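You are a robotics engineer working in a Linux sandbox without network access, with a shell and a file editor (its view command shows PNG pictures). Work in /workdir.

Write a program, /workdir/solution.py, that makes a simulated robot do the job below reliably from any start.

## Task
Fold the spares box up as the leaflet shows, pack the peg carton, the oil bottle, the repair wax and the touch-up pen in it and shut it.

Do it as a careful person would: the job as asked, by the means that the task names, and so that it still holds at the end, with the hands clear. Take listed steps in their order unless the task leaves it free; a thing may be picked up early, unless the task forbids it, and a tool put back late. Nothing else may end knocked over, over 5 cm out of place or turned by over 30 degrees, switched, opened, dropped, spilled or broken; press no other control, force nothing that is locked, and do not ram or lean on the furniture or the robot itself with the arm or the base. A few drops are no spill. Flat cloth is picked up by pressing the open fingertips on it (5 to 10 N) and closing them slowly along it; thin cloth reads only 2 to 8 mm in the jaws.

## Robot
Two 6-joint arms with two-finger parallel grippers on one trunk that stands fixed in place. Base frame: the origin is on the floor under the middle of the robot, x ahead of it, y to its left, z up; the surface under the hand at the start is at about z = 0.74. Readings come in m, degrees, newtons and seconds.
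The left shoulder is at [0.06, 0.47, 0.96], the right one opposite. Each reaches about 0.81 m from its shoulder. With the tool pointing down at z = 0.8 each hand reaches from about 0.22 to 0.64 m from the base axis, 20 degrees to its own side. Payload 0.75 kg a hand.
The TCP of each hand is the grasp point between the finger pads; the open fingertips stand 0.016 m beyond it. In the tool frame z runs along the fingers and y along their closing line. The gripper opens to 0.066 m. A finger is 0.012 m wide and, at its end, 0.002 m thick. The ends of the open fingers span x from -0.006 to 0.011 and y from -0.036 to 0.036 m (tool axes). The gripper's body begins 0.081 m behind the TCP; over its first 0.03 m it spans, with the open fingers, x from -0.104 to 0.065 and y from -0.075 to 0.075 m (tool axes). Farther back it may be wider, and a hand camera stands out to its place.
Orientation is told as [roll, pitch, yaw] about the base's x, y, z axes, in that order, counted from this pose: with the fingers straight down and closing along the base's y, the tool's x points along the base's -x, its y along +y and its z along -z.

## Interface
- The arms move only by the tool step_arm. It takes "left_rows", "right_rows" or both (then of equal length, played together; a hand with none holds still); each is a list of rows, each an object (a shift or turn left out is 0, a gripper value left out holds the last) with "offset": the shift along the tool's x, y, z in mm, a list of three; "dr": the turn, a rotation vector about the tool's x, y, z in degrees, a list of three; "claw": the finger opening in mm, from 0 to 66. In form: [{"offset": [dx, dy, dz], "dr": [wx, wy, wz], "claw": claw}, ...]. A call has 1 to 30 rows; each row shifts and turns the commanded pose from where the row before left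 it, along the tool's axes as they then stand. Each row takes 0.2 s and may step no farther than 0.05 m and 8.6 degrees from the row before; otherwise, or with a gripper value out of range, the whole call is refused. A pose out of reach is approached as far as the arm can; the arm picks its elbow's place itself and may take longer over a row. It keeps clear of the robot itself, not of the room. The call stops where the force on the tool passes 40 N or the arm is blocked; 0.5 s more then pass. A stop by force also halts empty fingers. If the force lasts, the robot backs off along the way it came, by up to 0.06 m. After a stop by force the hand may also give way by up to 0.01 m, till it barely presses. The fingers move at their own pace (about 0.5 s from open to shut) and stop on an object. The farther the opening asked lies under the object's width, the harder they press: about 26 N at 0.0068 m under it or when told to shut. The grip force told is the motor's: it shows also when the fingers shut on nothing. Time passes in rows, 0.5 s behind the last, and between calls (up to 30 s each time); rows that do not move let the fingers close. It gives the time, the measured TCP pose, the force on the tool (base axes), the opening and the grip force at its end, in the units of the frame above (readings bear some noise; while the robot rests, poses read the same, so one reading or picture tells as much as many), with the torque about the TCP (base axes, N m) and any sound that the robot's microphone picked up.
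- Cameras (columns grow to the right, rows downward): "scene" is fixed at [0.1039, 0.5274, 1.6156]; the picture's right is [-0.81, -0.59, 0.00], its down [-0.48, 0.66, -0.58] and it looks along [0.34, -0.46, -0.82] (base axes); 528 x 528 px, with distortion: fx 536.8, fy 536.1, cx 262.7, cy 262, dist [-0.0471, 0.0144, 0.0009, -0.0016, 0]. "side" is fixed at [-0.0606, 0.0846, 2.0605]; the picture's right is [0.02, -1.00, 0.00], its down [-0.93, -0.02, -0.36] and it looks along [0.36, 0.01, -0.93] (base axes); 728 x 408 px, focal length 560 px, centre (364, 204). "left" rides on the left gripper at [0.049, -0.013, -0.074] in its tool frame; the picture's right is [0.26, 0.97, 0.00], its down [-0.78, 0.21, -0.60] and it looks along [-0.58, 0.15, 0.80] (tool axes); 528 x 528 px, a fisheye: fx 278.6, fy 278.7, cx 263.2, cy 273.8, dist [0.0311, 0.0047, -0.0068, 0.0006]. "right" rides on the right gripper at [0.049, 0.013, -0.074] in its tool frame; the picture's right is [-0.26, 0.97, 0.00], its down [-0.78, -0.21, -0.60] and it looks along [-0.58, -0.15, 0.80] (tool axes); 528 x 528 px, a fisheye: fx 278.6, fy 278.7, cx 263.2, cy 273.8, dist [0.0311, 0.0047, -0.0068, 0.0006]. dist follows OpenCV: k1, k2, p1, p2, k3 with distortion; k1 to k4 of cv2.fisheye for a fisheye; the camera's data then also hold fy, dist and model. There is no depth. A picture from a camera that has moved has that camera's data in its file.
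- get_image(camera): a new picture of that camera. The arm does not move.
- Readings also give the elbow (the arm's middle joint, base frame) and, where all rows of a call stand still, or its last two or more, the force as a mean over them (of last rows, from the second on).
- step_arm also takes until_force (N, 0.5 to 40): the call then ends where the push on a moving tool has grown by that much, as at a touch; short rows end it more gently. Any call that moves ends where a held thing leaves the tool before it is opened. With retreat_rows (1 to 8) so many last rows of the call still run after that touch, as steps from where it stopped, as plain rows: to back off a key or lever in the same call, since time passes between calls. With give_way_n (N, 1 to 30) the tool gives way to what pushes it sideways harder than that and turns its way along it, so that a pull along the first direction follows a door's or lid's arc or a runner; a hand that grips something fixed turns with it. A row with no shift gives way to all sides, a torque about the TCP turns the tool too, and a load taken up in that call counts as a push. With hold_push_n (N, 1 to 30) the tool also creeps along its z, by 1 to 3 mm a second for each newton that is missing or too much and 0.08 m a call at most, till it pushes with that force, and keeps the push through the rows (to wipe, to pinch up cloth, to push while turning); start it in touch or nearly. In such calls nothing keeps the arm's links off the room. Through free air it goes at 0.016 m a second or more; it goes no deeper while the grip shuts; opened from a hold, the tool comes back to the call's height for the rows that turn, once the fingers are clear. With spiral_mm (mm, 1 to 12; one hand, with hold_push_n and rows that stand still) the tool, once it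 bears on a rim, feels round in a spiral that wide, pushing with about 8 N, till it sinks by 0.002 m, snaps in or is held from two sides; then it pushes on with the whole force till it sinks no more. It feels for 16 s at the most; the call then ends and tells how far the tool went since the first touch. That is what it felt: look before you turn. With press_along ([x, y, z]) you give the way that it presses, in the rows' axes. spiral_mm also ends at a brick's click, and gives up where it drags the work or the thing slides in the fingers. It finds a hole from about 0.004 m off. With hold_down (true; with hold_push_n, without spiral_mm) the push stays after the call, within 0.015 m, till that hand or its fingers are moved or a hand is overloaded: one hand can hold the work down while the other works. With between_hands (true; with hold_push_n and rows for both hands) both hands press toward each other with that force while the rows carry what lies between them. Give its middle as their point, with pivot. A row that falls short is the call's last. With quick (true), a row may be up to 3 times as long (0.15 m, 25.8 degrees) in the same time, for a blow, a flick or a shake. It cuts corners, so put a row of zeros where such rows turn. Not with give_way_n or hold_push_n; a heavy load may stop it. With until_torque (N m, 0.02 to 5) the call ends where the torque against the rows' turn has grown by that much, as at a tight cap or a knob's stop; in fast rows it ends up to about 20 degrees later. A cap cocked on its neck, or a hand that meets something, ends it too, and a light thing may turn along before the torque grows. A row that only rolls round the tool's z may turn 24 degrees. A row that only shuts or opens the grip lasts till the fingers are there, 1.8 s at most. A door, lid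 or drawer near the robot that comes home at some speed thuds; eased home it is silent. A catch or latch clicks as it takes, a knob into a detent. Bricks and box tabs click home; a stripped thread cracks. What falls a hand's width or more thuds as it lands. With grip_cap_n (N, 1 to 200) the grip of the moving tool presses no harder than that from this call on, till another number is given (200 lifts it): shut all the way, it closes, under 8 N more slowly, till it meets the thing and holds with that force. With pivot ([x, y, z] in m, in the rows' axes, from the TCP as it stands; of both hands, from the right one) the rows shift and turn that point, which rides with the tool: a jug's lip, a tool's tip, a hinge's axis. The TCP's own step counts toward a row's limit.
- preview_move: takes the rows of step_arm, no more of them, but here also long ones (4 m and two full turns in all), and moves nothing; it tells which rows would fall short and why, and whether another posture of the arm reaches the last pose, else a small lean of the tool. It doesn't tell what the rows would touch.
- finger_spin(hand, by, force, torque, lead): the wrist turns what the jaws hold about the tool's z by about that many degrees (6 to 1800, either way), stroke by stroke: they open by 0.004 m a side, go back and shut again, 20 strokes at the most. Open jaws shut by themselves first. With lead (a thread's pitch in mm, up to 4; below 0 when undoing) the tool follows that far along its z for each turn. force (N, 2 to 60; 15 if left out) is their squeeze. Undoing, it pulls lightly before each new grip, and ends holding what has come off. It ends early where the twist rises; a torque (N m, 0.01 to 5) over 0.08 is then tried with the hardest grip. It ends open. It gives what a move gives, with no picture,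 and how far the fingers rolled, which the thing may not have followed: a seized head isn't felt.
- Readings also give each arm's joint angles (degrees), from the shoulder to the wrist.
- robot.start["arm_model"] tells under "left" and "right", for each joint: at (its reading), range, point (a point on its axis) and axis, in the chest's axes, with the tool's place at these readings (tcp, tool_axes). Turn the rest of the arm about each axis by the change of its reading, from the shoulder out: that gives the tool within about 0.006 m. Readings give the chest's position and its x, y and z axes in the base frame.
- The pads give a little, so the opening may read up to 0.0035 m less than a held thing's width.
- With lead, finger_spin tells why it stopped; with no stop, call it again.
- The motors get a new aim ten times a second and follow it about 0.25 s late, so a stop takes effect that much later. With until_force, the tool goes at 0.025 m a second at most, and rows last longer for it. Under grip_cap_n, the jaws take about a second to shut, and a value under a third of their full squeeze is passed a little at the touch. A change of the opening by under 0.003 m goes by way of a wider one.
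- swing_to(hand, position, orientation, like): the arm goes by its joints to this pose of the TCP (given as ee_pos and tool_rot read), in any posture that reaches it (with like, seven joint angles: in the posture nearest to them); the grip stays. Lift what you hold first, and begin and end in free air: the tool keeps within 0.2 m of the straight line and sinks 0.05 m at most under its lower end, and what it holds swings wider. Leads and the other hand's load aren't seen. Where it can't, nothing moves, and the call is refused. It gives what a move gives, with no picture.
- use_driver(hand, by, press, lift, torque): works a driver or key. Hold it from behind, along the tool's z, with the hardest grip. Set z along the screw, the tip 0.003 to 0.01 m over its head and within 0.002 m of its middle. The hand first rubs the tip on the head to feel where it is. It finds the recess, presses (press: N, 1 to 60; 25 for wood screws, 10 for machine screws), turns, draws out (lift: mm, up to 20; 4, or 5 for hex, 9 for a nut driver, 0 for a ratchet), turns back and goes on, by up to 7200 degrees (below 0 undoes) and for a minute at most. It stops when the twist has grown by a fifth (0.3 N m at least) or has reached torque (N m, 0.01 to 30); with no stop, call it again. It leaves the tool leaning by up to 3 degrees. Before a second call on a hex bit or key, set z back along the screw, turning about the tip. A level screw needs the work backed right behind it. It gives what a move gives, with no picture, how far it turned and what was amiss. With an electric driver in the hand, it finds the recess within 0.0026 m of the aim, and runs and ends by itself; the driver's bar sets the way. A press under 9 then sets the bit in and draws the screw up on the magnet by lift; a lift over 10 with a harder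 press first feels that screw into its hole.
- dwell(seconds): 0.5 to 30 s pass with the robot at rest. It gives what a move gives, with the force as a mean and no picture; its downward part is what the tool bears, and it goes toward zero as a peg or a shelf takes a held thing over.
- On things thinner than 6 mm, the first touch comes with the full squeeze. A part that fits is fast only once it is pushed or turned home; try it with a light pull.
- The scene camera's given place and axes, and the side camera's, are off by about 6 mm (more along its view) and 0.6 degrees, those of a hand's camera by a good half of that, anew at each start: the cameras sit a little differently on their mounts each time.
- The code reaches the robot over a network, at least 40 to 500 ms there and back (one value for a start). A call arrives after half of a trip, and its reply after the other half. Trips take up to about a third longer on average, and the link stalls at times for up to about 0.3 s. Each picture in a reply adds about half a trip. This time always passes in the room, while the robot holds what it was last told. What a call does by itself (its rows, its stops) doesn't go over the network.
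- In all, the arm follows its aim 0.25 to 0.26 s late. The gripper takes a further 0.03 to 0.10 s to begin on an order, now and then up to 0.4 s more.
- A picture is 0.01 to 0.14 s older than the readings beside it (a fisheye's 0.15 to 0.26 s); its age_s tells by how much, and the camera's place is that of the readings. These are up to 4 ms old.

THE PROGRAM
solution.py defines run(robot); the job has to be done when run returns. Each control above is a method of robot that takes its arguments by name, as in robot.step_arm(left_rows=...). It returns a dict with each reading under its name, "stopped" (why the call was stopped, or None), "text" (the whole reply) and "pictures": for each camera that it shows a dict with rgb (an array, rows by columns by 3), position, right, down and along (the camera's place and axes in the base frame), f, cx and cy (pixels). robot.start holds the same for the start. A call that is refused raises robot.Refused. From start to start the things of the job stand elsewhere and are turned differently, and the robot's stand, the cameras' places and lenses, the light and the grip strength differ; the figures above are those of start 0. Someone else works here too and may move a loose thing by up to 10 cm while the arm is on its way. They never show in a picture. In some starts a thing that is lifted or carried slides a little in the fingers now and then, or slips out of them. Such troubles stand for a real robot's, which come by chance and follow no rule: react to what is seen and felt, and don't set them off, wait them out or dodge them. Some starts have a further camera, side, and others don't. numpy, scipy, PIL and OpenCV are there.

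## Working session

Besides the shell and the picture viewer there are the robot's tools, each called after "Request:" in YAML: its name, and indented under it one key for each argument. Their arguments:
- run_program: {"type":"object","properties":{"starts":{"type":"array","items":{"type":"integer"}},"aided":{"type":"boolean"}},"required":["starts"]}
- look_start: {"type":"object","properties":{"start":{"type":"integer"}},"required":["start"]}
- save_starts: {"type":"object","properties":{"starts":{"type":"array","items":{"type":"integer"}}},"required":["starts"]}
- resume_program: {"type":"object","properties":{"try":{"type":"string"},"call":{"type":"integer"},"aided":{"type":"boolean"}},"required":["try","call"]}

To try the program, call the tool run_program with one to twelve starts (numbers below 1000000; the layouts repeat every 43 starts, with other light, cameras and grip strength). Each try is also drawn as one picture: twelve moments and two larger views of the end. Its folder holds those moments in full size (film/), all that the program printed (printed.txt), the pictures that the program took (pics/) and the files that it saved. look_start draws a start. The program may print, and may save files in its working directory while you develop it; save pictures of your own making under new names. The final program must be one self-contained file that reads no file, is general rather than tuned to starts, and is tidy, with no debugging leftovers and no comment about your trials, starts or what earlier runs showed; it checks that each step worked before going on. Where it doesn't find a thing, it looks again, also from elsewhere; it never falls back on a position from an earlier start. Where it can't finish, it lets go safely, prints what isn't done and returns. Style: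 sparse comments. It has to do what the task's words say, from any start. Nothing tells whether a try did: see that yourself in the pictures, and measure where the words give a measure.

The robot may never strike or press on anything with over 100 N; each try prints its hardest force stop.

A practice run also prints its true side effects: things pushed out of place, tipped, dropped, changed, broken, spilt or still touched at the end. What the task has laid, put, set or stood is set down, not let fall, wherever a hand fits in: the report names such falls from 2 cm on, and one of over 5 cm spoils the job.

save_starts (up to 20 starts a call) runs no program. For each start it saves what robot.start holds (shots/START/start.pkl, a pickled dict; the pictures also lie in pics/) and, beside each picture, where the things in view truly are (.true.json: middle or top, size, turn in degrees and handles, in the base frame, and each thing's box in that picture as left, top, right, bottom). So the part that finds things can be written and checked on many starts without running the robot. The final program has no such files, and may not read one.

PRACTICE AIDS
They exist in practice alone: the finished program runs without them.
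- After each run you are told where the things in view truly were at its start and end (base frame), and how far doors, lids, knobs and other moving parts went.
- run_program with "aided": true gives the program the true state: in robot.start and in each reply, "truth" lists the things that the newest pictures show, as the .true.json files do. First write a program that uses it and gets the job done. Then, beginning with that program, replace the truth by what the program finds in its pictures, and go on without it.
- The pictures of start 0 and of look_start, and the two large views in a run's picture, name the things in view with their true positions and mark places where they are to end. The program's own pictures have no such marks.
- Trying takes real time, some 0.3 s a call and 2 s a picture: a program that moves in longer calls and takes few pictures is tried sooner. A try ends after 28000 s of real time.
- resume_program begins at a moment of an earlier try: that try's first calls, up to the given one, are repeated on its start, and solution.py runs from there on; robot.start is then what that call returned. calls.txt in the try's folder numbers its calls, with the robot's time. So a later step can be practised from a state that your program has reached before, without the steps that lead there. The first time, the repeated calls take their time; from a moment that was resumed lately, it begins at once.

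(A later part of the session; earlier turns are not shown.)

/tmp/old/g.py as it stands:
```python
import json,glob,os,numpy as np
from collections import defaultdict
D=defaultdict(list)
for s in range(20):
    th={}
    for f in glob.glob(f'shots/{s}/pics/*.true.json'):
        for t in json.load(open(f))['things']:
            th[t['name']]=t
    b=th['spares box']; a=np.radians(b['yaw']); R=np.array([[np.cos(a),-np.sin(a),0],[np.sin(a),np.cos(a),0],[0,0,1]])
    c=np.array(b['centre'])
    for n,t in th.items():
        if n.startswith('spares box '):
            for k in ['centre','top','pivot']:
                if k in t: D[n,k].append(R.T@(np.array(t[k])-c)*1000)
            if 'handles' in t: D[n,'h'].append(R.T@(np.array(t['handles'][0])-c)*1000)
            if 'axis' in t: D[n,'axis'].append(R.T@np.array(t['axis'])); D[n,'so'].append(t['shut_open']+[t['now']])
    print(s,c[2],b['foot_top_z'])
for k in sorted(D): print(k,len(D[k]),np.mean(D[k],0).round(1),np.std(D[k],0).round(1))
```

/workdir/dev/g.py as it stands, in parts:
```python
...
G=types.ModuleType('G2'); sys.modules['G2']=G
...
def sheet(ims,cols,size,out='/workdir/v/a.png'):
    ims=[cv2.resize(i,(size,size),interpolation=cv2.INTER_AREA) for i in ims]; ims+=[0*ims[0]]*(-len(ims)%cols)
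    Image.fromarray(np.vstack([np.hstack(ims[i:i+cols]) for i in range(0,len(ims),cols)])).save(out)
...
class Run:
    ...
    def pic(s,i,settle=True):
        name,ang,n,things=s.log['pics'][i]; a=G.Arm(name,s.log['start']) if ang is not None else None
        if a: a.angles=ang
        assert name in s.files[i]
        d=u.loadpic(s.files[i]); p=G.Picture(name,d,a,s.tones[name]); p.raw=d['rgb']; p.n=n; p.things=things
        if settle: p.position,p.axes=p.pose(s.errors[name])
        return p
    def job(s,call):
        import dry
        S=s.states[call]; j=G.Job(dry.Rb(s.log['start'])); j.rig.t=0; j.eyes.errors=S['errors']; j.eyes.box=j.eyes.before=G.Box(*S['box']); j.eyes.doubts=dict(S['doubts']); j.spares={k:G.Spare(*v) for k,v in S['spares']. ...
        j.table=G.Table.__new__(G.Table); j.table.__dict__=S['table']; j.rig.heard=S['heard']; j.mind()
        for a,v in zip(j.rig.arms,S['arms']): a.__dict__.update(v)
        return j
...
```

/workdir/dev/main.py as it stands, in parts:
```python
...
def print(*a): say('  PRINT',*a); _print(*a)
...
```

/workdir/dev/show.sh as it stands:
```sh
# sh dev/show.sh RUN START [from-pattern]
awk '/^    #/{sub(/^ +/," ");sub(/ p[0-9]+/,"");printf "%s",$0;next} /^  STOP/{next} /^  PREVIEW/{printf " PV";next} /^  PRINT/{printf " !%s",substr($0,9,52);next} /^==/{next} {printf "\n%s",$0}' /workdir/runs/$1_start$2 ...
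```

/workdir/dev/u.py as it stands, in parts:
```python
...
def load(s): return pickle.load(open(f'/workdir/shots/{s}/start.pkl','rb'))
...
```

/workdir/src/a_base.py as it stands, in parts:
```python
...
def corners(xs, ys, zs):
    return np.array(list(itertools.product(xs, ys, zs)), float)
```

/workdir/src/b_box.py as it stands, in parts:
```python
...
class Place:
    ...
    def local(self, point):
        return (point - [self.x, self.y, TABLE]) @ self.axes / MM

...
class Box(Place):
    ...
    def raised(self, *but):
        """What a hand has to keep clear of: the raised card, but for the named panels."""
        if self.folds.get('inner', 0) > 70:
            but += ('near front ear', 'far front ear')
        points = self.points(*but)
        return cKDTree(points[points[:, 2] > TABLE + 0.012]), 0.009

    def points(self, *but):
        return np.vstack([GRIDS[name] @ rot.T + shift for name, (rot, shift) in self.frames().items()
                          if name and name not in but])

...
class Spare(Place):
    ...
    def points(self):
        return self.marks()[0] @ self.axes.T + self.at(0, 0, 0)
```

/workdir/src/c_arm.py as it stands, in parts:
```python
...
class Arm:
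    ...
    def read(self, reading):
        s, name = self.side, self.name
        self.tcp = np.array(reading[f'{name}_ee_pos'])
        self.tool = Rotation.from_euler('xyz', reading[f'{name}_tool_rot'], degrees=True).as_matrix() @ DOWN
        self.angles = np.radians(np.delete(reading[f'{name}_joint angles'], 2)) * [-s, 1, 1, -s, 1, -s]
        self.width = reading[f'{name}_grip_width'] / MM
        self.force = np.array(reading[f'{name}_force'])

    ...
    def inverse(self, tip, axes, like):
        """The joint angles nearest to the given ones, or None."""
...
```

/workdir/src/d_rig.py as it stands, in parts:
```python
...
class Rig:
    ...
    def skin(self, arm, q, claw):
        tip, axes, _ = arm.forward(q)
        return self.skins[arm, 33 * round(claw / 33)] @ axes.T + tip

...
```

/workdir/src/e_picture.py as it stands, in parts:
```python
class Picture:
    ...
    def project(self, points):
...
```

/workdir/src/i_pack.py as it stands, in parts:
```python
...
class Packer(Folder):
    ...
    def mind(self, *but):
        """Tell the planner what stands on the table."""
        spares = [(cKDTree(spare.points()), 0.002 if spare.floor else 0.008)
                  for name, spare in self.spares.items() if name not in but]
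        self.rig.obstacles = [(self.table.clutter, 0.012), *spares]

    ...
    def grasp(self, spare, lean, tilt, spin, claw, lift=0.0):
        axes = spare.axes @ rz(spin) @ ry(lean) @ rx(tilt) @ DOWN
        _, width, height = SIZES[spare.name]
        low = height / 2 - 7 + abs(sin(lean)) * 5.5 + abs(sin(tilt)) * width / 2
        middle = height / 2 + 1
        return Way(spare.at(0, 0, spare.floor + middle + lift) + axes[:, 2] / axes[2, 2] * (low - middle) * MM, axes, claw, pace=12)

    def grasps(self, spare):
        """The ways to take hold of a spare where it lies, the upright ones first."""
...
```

```bash
cd /workdir; cat runs/056_start5/dev.txt
```

```text
{'stopped': None, 'time': 1024.7, 'left_ee_pos': [0.368, -0.0178, 0.8146], 'left_tool_rot': [0.1, -19.9, 14.8], 'left_force': [-0.2, 2.0, -0.5], 'left_wrist_torque': [-0.03, -0.04, -0.05], 'left_grip_width': 0.0323, 'left_finger_force': 0.0, 'left_joint angles': [64.4, 52.8, 0.0, 54.9, -20.8, 69.8, 86.0], 'left_elbow': [0.1789, 0.222, 1.0941], 'right_ee_pos': [0.3554, -0.3261, 0.898], 'right_tool_rot': [-49.5, 0.7, 165.9], 'right_force': [-0.1, 0.0, 0.7], 'right_wrist_torque': [-0.01, 0.02, 0.02], 'right_grip_width': 0.066, 'right_finger_force': 0.0, 'right_joint angles': [-0.7, 1.1, 0.0, 139.2, -110.3, -51.9, -39.0], 'right_elbow': [0.125, -0.471, 1.259], "left joints allow a turn about the tool's z of": [260.0, -90.0], 'chest position': [-0.0001, 0.0, 0.96], 'chest axes': [[1.0, 0.0, 0.0], [0.0, 1.0, 0.0], [0.0, 0.0, 1.0]]}
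time: 1024.7
left_ee_pos: [0.368, -0.0178, 0.8146]
left_tool_rot: [0.1, -19.9, 14.8]
left_force: [-0.2, 2.0, -0.5]
left_wrist_torque: [-0.03, -0.04, -0.05]
left_grip_width: 0.0323
left_finger_force: 0.0
left_joint angles: [64.4, 52.8, 0.0, 54.9, -20.8, 69.8, 86.0]
left_elbow: [0.1789, 0.222, 1.0941]
right_ee_pos: [0.3554, -0.3261, 0.898]
right_tool_rot: [-49.5, 0.7, 165.9]
right_force: [-0.1, 0.0, 0.7]
right_wrist_torque: [-0.01, 0.02, 0.02]
right_grip_width: 0.066
right_finger_force: 0.0
right_joint angles: [-0.7, 1.1, 0.0, 139.2, -110.3, -51.9, -39.0]
right_elbow: [0.125, -0.471, 1.259]
left joints allow a turn about the tool's z of: [260.0, -90.0]
chest position: [-0.0001, 0.0, 0.96]
chest axes: [[1.0, 0.0, 0.0], [0.0, 1.0, 0.0], [0.0, 0.0, 1.0]]
{'stopped': None, 'text': 'every row is in reach', 'every row is in reach': '', 'truth': [{'name': 'spares box', 'centre': [0.392, -0.084, 0.741], 'size': [0.183, 0.153, 0.003], 'yaw': -163.0, 'tilt': 0, 'foot_top_z': [0.74, 0.743]}, {'name': 'peg carton', 'centre': [0.377, 0.283, 0.753], 'size': [0.066, 0.044, 0.026], 'yaw': -82.0, 'tilt': 0, 'foot_top_z': [0.74, 0.766]}, {'name': 'spares box inside', 'top': [0.393, -0.086, 0.743], 'size': [0.156, 0.116], 'yaw': -163.0}, {'name': 'oil bottle', 'centre': [0.541, 0.202, 0.753], 'size': [0.082, 0.034, 0.026], 'yaw': 85.0, 'tilt': 0, 'foot_top_z': [0.74, 0.766]}, {'name': 'repair wax', 'centre': [0.248, 0.286, 0.751], 'size': [0.052, 0.052, 0.023], 'yaw': -57.0, 'tilt': 0, 'foot_top_z': [0.74, 0.763]}, {'name': 'touch-up pen', 'centre': [0.531, 0.326, 0.748], 'size': [0.092, 0.019, 0.017], 'yaw': 31.0, 'tilt': 0, 'foot_top_z': [0.74, 0.757]}, {'name': 'spares box wall top', 'centre': [0.37, -0.014, 0.79], 'moves': 'turns', 'axis': [0.95, 0.3, 0.0], 'pivot': [0.369, -0.01, 0.79],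 'now': 81.8, 'shut_open': [90.0, 0.0]}, {'name': 'spares box inner wall', 'centre': [0.371, -0.017, 0.767], 'handles': [[0.371, -0.018, 0.751]], 'moves': 'turns', 'axis': [0.95, 0.3, 0.0], 'pivot': [0.371, -0.017, 0.791], 'now': 97.3, 'shut_open': [90.0, 0.0]}, {'name': 'spares box front wall', 'centre': [0.369, -0.011, 0.766], 'moves': 'turns', 'axis': [0.95, 0.3, 0.0], 'pivot': [0.369, -0.011, 0.742], 'now': 89.5, 'shut_open': [90.0, 0.0]}, {'name': 'spares box left front ear', 'centre': [0.429, 0.005, 0.765], 'handles': [[0.408, -0.002, 0.754]], 'moves': 'turns', 'axis': [-0.02, -0.01, 1.0], 'pivot': [0.457, 0.013, 0.766], 'now': 89.6, 'shut_open': [90.0, 0.0]}, {'name': 'spares box right front ear', 'centre': [0.31, -0.033, 0.766], 'handles': [[0.332, -0.026, 0.762]], 'moves': 'turns', 'axis': [0.02, 0.01, -1.0], 'pivot': [0.283, -0.042, 0.766], 'now': 89.6, 'shut_open': [90.0, 0.0]}, {'name': 'spares box right lid wing', 'centre': [0.359, -0.263, 0.832], 'handles': [[0.36, -0.263, 0.85]], 'moves': 'turns', 'axis': [-0.23, 0.75, -0.62], 'pivot': [0.36, -0.272, 0.816], 'now': 94.2, 'shut_open': [90.0, 0.0]}, {'name': 'spares box lid flap', 'centre': [0.464, -0.315, 0.872], 'handles': [[0.467, -0.324, 0.879]], 'moves': 'turns', 'axis': [-0.95, -0.3, 0.0], 'pivot': [0.46, -0.3, 0.86], 'now': -1.3, 'shut_open': [90.0, 0.0]}, {'name': 'spares box left side', 'centre': [0.479, -0.057, 0.766], 'moves': 'turns', 'axis': [0.3, -0.95, 0.0], 'pivot': [0.479, -0.057, 0.741], 'now': 91.5, 'shut_open': [90.0, 0.0]}, {'name': 'spares box right side', 'centre': [0.304, -0.111, 0.766], 'moves': 'turns', 'axis': [-0.3, 0.95, 0.0], 'pivot': [0.305, -0.111, 0.741], 'now': 88.9, 'shut_open': [90.0, 0.0]}, {'name': 'spares box lid', 'centre': [0.443, -0.246, 0.816], 'moves': 'turns', 'axis':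 [-0.95, -0.3, 0.0], 'pivot': [0.426, -0.193, 0.772], 'now': -1.0, 'shut_open': [90.0, 0.0]}], 'pictures': {}}
up 1026.3 [0.3418, -0.0203, 0.8746] [1.4, -19.9, 14.4] [67.0, 47.5, 0.0, 53.3, -20.3, 78.4, 85.6] None
swing 1027.2 [0.3401, -0.0164, 0.8806] [3.0, -19.6, 14.0] [67.0, 47.5, 0.0, 52.2, -20.1, 80.9, 84.8] None
up down 1028.5 [0.3387, -0.0196, 0.8846] [2.6, -19.7, 13.8] [67.3, 47.5, 0.0, 51.4, -20.1, 81.2, 84.6] None
down up 1029.9 [0.3412, -0.0146, 0.8754] [3.6, -19.6, 13.8] [66.8, 48.0, 0.0, 52.3, -20.1, 80.8, 84.7] None
swing 1030.7 [0.3405, -0.0151, 0.876] [3.6, -19.6, 13.7] [66.9, 48.0, 0.0, 52.3, -20.1, 80.9, 84.7] None
up down 1032.1 [0.3397, -0.0181, 0.8806] [3.1, -19.7, 13.8] [67.1, 47.9, 0.0, 51.3, -20.1, 81.3, 84.6] None
down up 1033.5 [0.3416, -0.0136, 0.8745] [3.8, -19.6, 13.8] [66.8, 47.9, 0.0, 52.6, -20.2, 80.7, 84.6] None
```

```bash
cd /workdir/dev; export OMP_NUM_THREADS=1 OPENBLAS_NUM_THREADS=1; cat > /tmp/x.py <<'E'
import pickle,numpy as np
np.set_printoptions(precision=2,suppress=True,linewidth=220)
for s in (1,2,3,5,6,7,9,10):
    L=pickle.load(open(f'/workdir/runs/055_start{s}/log.pkl','rb'))
    for k in (0,1):
        lag=np.degrees([S['arms'][k]['joints']-S['arms'][k]['angles']-S['arms'][k]['error'] for S in L['states'].values()])
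        print(s,'LR'[k],lag.mean(0),lag.std(0))
        if k==0: print('   ',np.round(lag[:,1]*10).astype(int))
E
python3 - < /tmp/x.py
```

```text
1 L [-0.12  0.42 -0.45 -0.42  0.14  0.09] [0.14 0.37 0.27 0.24 0.19 0.27]
    [ 5 -1 -1 -1  5  1  2  4 -2  3  2  2  2  3  3  0 -1  2  2 -1  2  1  4  5  3  6  4  8  8  8  9  6  7 12 11 11 11  7  8  6  6  9]
1 R [ 0.05  0.04  0.03 -0.3   0.25  0.35] [0.18 0.34 0.2  0.19 0.22 0.29]
2 L [-0.06  0.14 -0.31  0.23  0.23 -0.12] [0.14 0.42 0.41 0.27 0.38 0.28]
    [  8  -3   0   0   5  -5  -4  -2  -4  -2  -1  -5  -3  -1   4   2   1   1   0   0   0   3   1   1   1   4   4   4   2   0  -1   5   1   3   7 -17   4   5   1   6   3   6   5   7   2   9   2   5   5   3]
2 R [ 0.18  0.23 -0.21 -0.52  0.21  0.6 ] [0.19 0.41 0.32 0.51 0.27 0.5 ]
3 L [-0.1   0.05  0.06 -0.3  -0.04  0.04] [0.12 0.21 0.22 0.23 0.2  0.25]
    [ 4  0  0  1 -2  1 -1  0  3  1  3  2 -1  1 -1 -1  0  1  1 -3  0  0 -3  3  1  3 -5  6  2 -3  3]
3 R [ 0.16  0.07  0.02 -0.61  0.1   0.69] [0.1  0.25 0.16 0.27 0.21 0.29]
5 L [-0.3  -0.93 -0.17  0.08 -0.11 -0.39] [0.18 0.77 0.5  0.69 0.3  0.49]
    [ -1  -4  -4  -3  -6  -3  -7  -7  -8  -4  -6  -5  -4  -3  -1  -4  -3  -3  -3   0   2   1  -3  -4  -1   3  -2   1 -15 -17 -18 -19 -19 -15 -18 -18 -11 -19 -19 -12 -22 -20 -15 -15 -13 -16 -20 -22 -20 -20]
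5 R [-0.12  0.56 -0.31 -0.35  0.34  0.41] [0.23 0.34 0.42 0.76 0.24 0.63]
6 L [-0.08 -0.43  0.1  -0.81  0.12  0.15] [0.17 0.26 0.34 0.19 0.29 0.27]
    [  0  -5  -7  -5  -5  -6  -6  -4  -3  -6  -6 -10   0  -3  -3  -3  -6  -4  -5  -3  -7  -8  -6  -5  -4  -7  -3  -2  -1  -2  -2  -4  -1  -3  -8  -8  -3  -2  -9   2]
6 R [-0.29  0.48 -0.14 -0.68  0.01  0.06] [0.27 0.45 0.41 0.19 0.28 0.32]
7 L [-0.05 -0.09 -0.2  -0.46  0.38  0.05] [0.14 0.3  0.3  0.17 0.3  0.22]
    [  4  -4   0  -1  -5  -3  -3  -4  -3   0   2   1   0   3   1   0   1   0   1  -1   0   3   1   1   1   0  -7 -10  -1  -5  -1]
7 R [-0.02  0.02  0.07 -0.59 -0.01  0.37] [0.2  0.44 0.3  0.22 0.18 0.3 ]
9 L [-0.18  0.12  0.27 -0.06 -0.3  -0.21] [0.15 0.43 0.36 0.15 0.32 0.27]
    [ 4 -2 -8  2 -9 -2 -3 -4 -6 -8 -6 -1 -4 -2  0 -2  0  0  2  6  6  5  3  3  5  4  5  4  6  6  4  1  1  7  6  3  4  4  4  5  4  4]
9 R [ 0.09  0.67 -0.42 -0.48  0.17  0.44] [0.17 0.28 0.25 0.24 0.22 0.27]
10 L [-0.06  0.21 -0.25  0.1  -0.   -0.44] [0.09 0.42 0.37 0.24 0.3  0.33]
    [  3  -7  -2   0   2   1   2   4   0  -1  -3   1   0   5   2   1   1   2   2   4   3   4   0   1   2   2   3 -19   2   3   5   6   6   4   5  -2   0  10  11   5   6   2   5   3   4   9   4   1   1   2   2   3]
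10 R [ 0.16 -0.01  0.25 -0.14 -0.04  0.19] [0.18 0.34 0.25 0.36 0.26 0.34]
```

```bash
cd /workdir/dev; export OMP_NUM_THREADS=1 OPENBLAS_NUM_THREADS=1
cat > /tmp/x.py <<'E'
from g import *
ims=[]
for s in (1,2,3,5,6,7,9,10):
    r=Run(f'055_start{s}')
    idx=[i for i,x in enumerate(r.log['pics']) if x[0]=='left']
    tr=open(r.d+'/dev.txt').read().split('\n')
    ps=[int(tr[i+k].split(' p')[1].split()[0]) for i,l in enumerate(tr) if l.startswith('pack') for k in (1,) if tr[i+k].startswith('    #')]
    e=ps[-1]
    ims+=[r.pic(e-4).raw,r.pic(e-3).raw]
sheet(ims,4,400)
E
python3 - < /tmp/x.py
```

```text
(no output)
```

View /workdir/v/a.png

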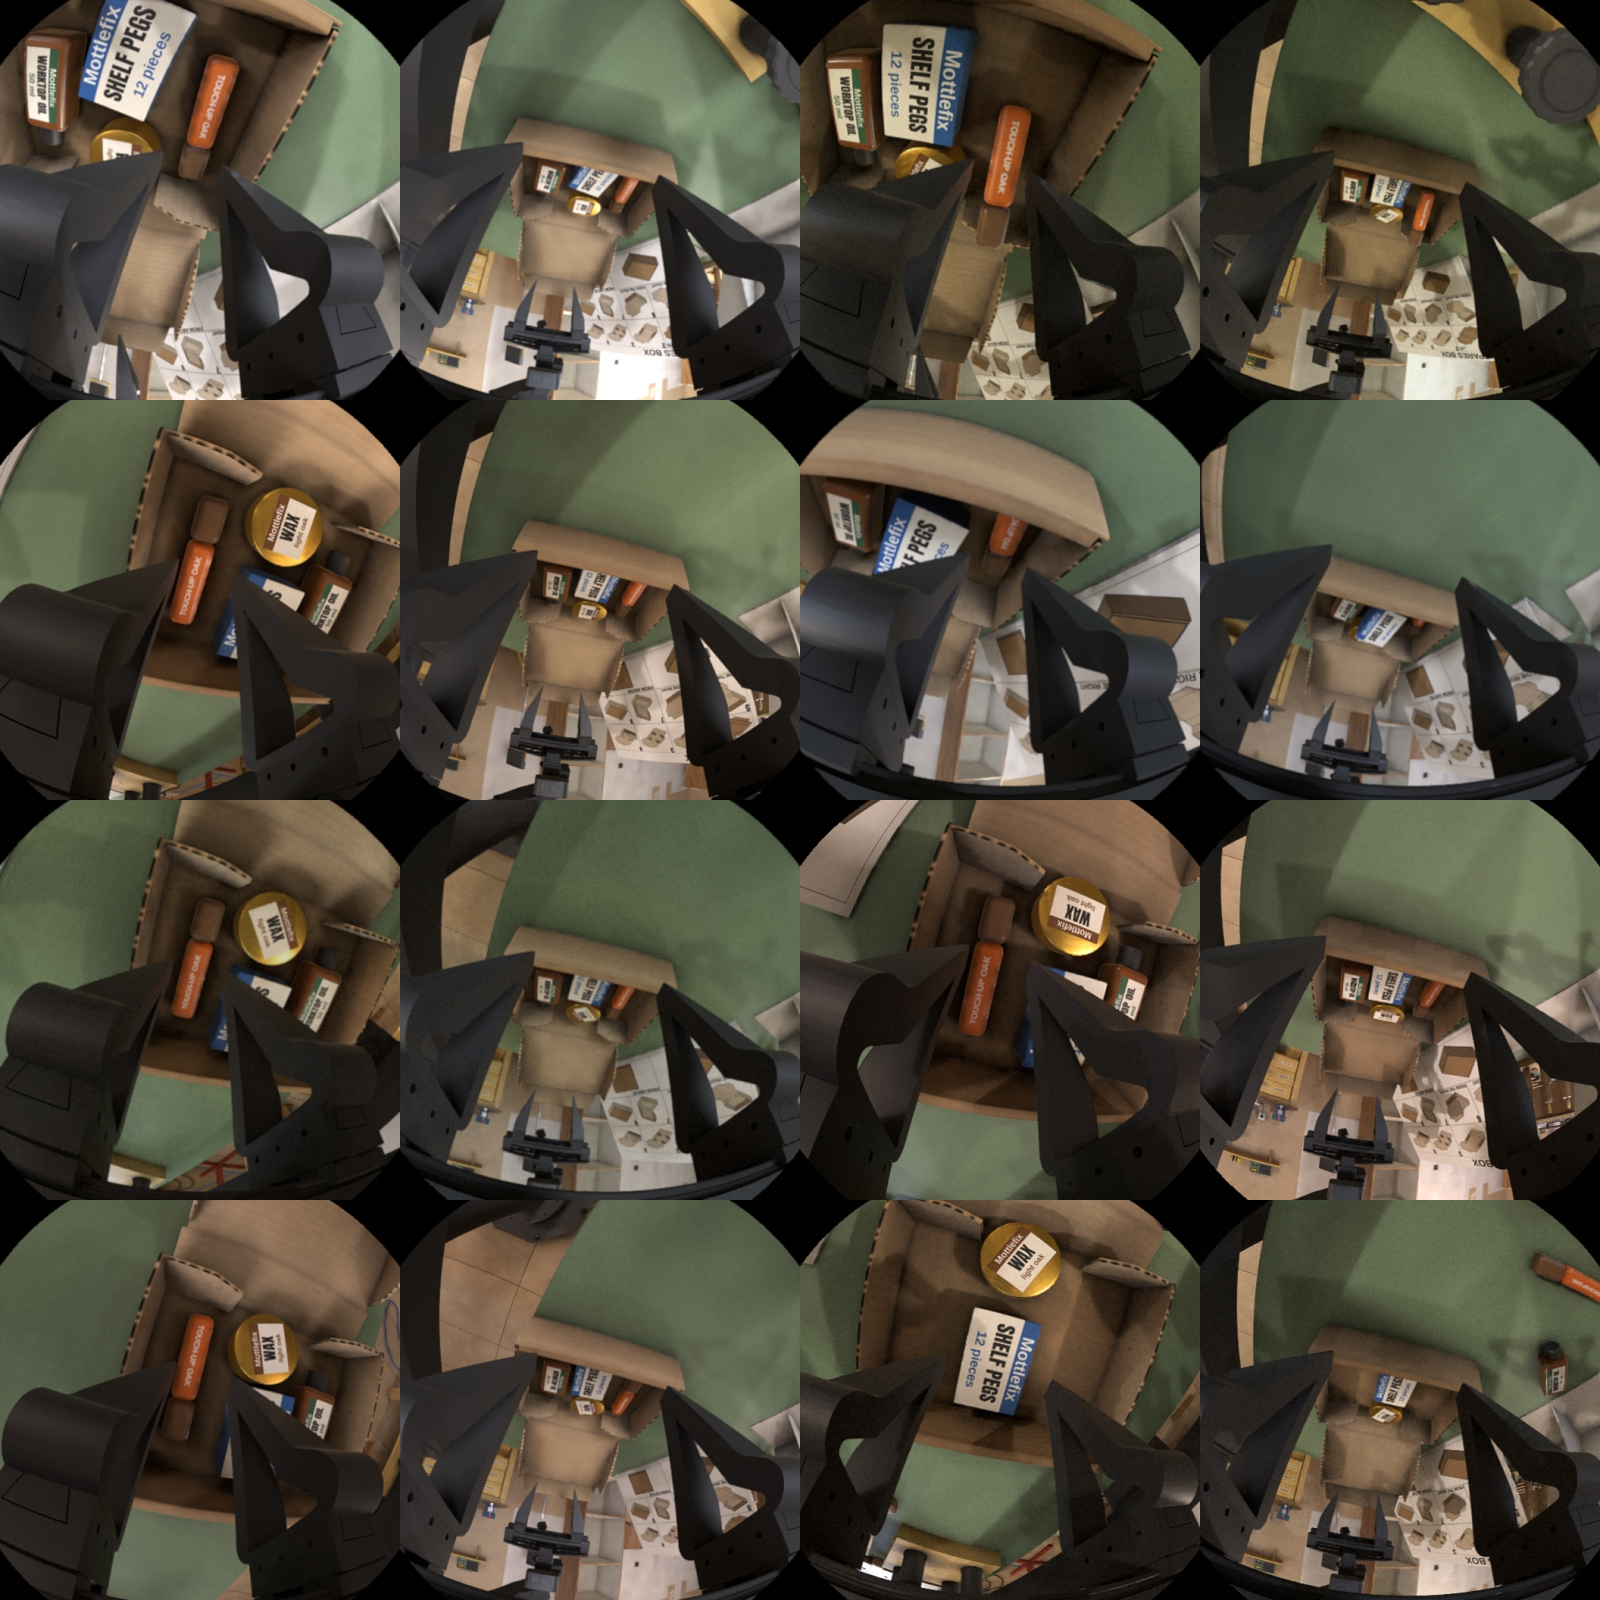

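```bash
cd /workdir/dev; export OMP_NUM_THREADS=1 OPENBLAS_NUM_THREADS=1
cat > inbox.py <<'E'
from g import *
def cases(runs):
    "left pictures taken over the box with the true spares in it"
    for n in runs:
        r=Run(n)
        for i,x in enumerate(r.log['pics']):
            if x[0]!='left' or x[2]<450: continue
            L=min(r.looks,key=lambda L:(L['n']<x[2],abs(L['n']-x[2]))); B=G.Place(*(np.array(L['truth'][:3])+r.off))
            T={k:G.Spare(*(t['centre'][:2]+r.off[:2]),t['yaw'],k,3.) for k,t in x[3].items() if t['centre'][2]<.76}
            T={k:v for k,v in T.items() if np.all(abs(B.local(v.at(0,0,0))[:2])<75)}
            if not T: continue
            p=r.pic(i)
            if np.all(abs(B.local(p.position)[:2])<(90,75)): yield n,i,p,B,T
def masks(p):
    im=np.zeros(p.rgb.shape,np.uint8)
    for k,c in dict(brown=(90,60,30),black=(0,0,0),amber=(160,40,0),gold=(255,220,0),orange=(255,120,0),blue=(0,60,255),paper=(255,255,255)).items(): im[p.colours[k]]=c
    im[p.green]=(0,140,0); return im
RUNS=[f'055_start{s}' for s in (1,2,3,5,6,7,9)]
E
cat > /tmp/x.py <<'E'
from inbox import *
ims=[];seen=set()
for n,i,p,B,T in cases(RUNS):
    if 'oil bottle' in T and n not in seen:
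        seen.add(n); im=p.raw.copy(); s=T['oil bottle']
        for uv in p.project(np.array([s.at(*c) for c in G.corners((-34,16),(-11,4),[29])]+[s.at(*c) for c in G.corners((-41,41),(-17,17),[29])])): cv2.circle(im,tuple(int(v) for v in uv),2,(0,255,255),-1)
        ims+=[im[:400,64:464],masks(p)[:400,64:464]]
sheet(ims,4,400)
E
python3 - < /tmp/x.py
```

```text
(no output)
```

View /workdir/v/a.png

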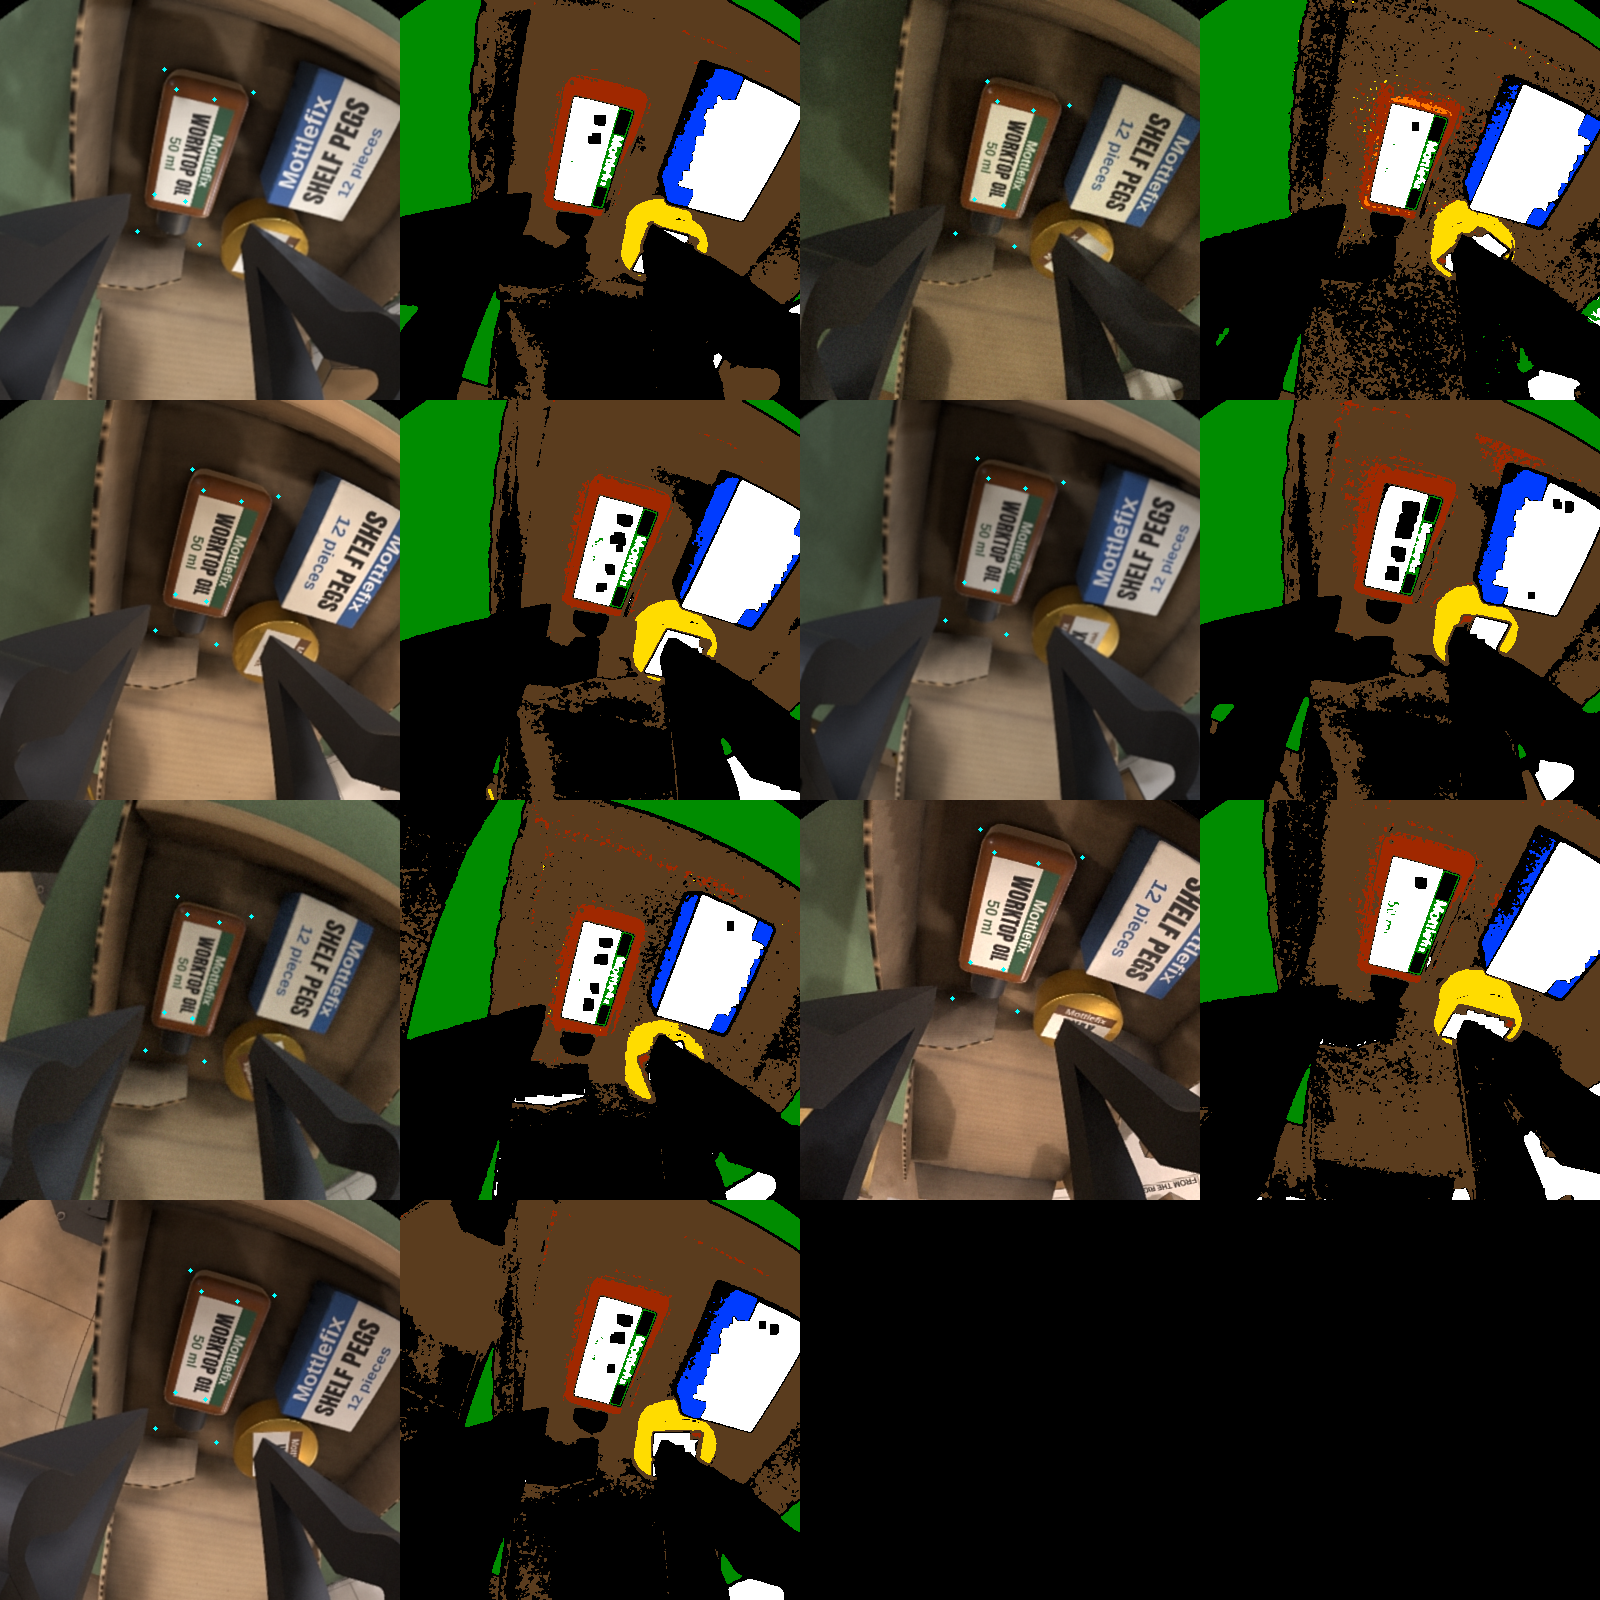

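```bash
cd /workdir/dev; export OMP_NUM_THREADS=1 OPENBLAS_NUM_THREADS=1
sh show.sh 055 10 | head -8; sh show.sh 055 10 pack | head -12
cat > /tmp/x.py <<'E'
from g import *
r=Run('055_start10'); ks=sorted(r.states); 
k=[k for k in ks if r.states[k]['spares']['peg carton'][4]][0]
j=r.job(k); print(k,j.spares,j.box.x,j.box.y,j.box.yaw)
j.mind('oil bottle'); s=j.spares['oil bottle']; L=j.left
import itertools
print([h for h,_ in j.grasps(s)])
obs=list(j.rig.obstacles)+[j.box.raised()]
for hold in itertools.product((12,-12,24,-24,32,-32),(0,),(0,180)):
    w=j.grasp(s,*hold,47); q=L.inverse(w.at,w.axes,L.joints)
    if q is None: print(hold,None); continue
    P=j.rig.skin(L,q,47); print(hold,np.degrees(q),[round(1e3*(t.query(P)[0].min()-m)) for t,m in obs])
import matplotlib; matplotlib.use('Agg'); import matplotlib.pyplot as plt
C=j.table.clutter.data; plt.figure(figsize=(10,7)); plt.scatter(-C[:,1],C[:,0],c=C[:,2],s=2); plt.colorbar()
for t in [j.box,*j.spares.values()]: P=t.points(); plt.plot(-P[:,1],P[:,0],'.',ms=1)
plt.axis('equal'); plt.savefig('../v/a.png',dpi=80)
E
python3 - < /tmp/x.py
```

```text
  box 357,-189,-20 off [ 2.   0.  -0.4] table 184,-540 err 0,0,0,-1,-2,4 1,1,0,-3,-1,1 peg2,-2 oil4,-3 rep3,-1 tou6,-1 #61
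set_aside peg carton #79 t125 B357,-190,-20 d0.4,-0.8,-0.0 a0.75
bring 398,-140,0 #98 t151 B359,-136,-17 d0.1,-1.9,0.4 a0.79
bring 398,-140,0 #117 t178 B356,-136,-17 d0.0,-0.8,-0.1 a0.81
bring 398,-140,0 #133 t202 B365,-131,-15 d0.2,-0.2,0.5 a0.81
bring 398,-140,0 #152 t228 B352,-143,-14 d0.1,-0.5,0.4 a0.82
bring 398,-140,0 #171 t255 B368,-129,-16 d-0.2,-1.2,-0.2 a0.81
bring 398,-140,0 #190 t282 B352,-146,-13 d0.0,-0.8,0.1 a0.82
pack repair wax #680 t1255 B387,-80,17 d-0.6,-1.9,0.3 a0.73
      rep5,-51/6,-51,14,-22
pack peg carton #699 t1293 B387,-80,17 d-0.6,-2.1,0.3 a0.74
      peg4,21/5,20,16,0 rep5,-51/6,-51,14,-22
pack oil bottle !pack: the left hand has no way to carry the oil bott #706 t1300 B387,-80,17 d-0.8,-2.2,0.4 a0.75
      peg4,21/5,20,16,0 rep5,-51/6,-51,14,-22
bring 355,-30,20 #718 t1317 B355,-32,22 d-0.9,-1.6,-0.0 a0.74
pack oil bottle !pack: the left hand has no way to carry the oil bott #725 t1324 B355,-32,22 d-0.9,-1.6,-0.0 a0.73
      peg4,21/6,21,16,-1 rep5,-51/6,-51,14,-23
bring 360,-55,18 #736 t1338 B360,-56,18 d-0.6,-1.7,0.0 a0.77
pack oil bottle !pack: the left hand has no way to carry the oil bott #743 t1344 B361,-56,18 d-0.4,-1.6,0.0 a0.76
      peg4,21/7,21,16,-1 rep5,-51/8,-51,14,-23
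699 {'peg carton': Spare(x=np.float64(0.3853536199869911), y=np.float64(-0.05904204367341917), yaw=np.float64(105.6120277379979), name='peg carton', floor=np.float64(3.0)), 'oil bottle': Spare(x=np.float64(0.45100000000000035), y=np.float64(0.3018125000000008), yaw=np.float64(131.2396694214876), name='oil bottle', floor=np.float64(0.0)), 'repair wax': Spare(x=np.float64(0.4075482941155894), y=np.float64(-0.12761198924867195), yaw=np.float64(-82.50694302293327), name='repair wax', floor=np.float64(3.0)), 'touch-up pen': Spare(x=np.float64(0.4475625000000003), y=np.float64(0.16918750000000068), yaw=np.float64(207.21262208865514), name='touch-up pen', floor=np.float64(0.0))} 0.3874332282286177 -0.0800706171087942 16.89892835435747
[]
(12, 0, 0) [ -20.3   29.2  112.4  -12.    28.3 -141.5] [-11, 288, 367, 90, 240]
(12, 0, 180) [-25.7  40.   90.2   5.3  60.9  20. ] [-12, 254, 317, 67, 178]
(-12, 0, 0) [ -25.5   39.2   91.6    5.4   60.4 -159.8] [-11, 261, 339, 77, 209]
(-12, 0, 180) [-20.7  29.6 111.3 -11.7  29.   37.8] [-11, 282, 355, 84, 217]
(24, 0, 0) [ -17.1   27.3  120.9  -48.7   16.5 -103.1] [-12, 302, 381, 90, 251]
(24, 0, 180) [-27.5  47.6  77.9   8.7  77.2  17.6] [-10, 241, 302, 54, 164]
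(-24, 0, 0) [ -27.4   46.7   79.3    8.8   76.7 -162.3] [-11, 248, 323, 64, 191]
(-24, 0, 180) [-17.5  27.4 120.  -46.6  16.9  74.3] [-11, 296, 374, 89, 239]
(32, 0, 0) [-14.7  27.6 125.6 -91.8  17.3 -58.3] [-11, 306, 384, 89, 255]
(32, 0, 180) [-28.6  53.5  68.8  10.6  88.2  17. ] [-11, 231, 295, 42, 159]
(-32, 0, 0) [ -28.4   52.4   70.4   10.6   87.6 -163. ] [-11, 237, 312, 54, 179]
(-32, 0, 180) [-15.1  27.4 124.9 -89.3  17.1 118.7] [-11, 301, 379, 89, 249]Traceback (most recent call last):
  File "<stdin>", line 13, in <module>
ModuleNotFoundError: No module named 'matplotlib'
```

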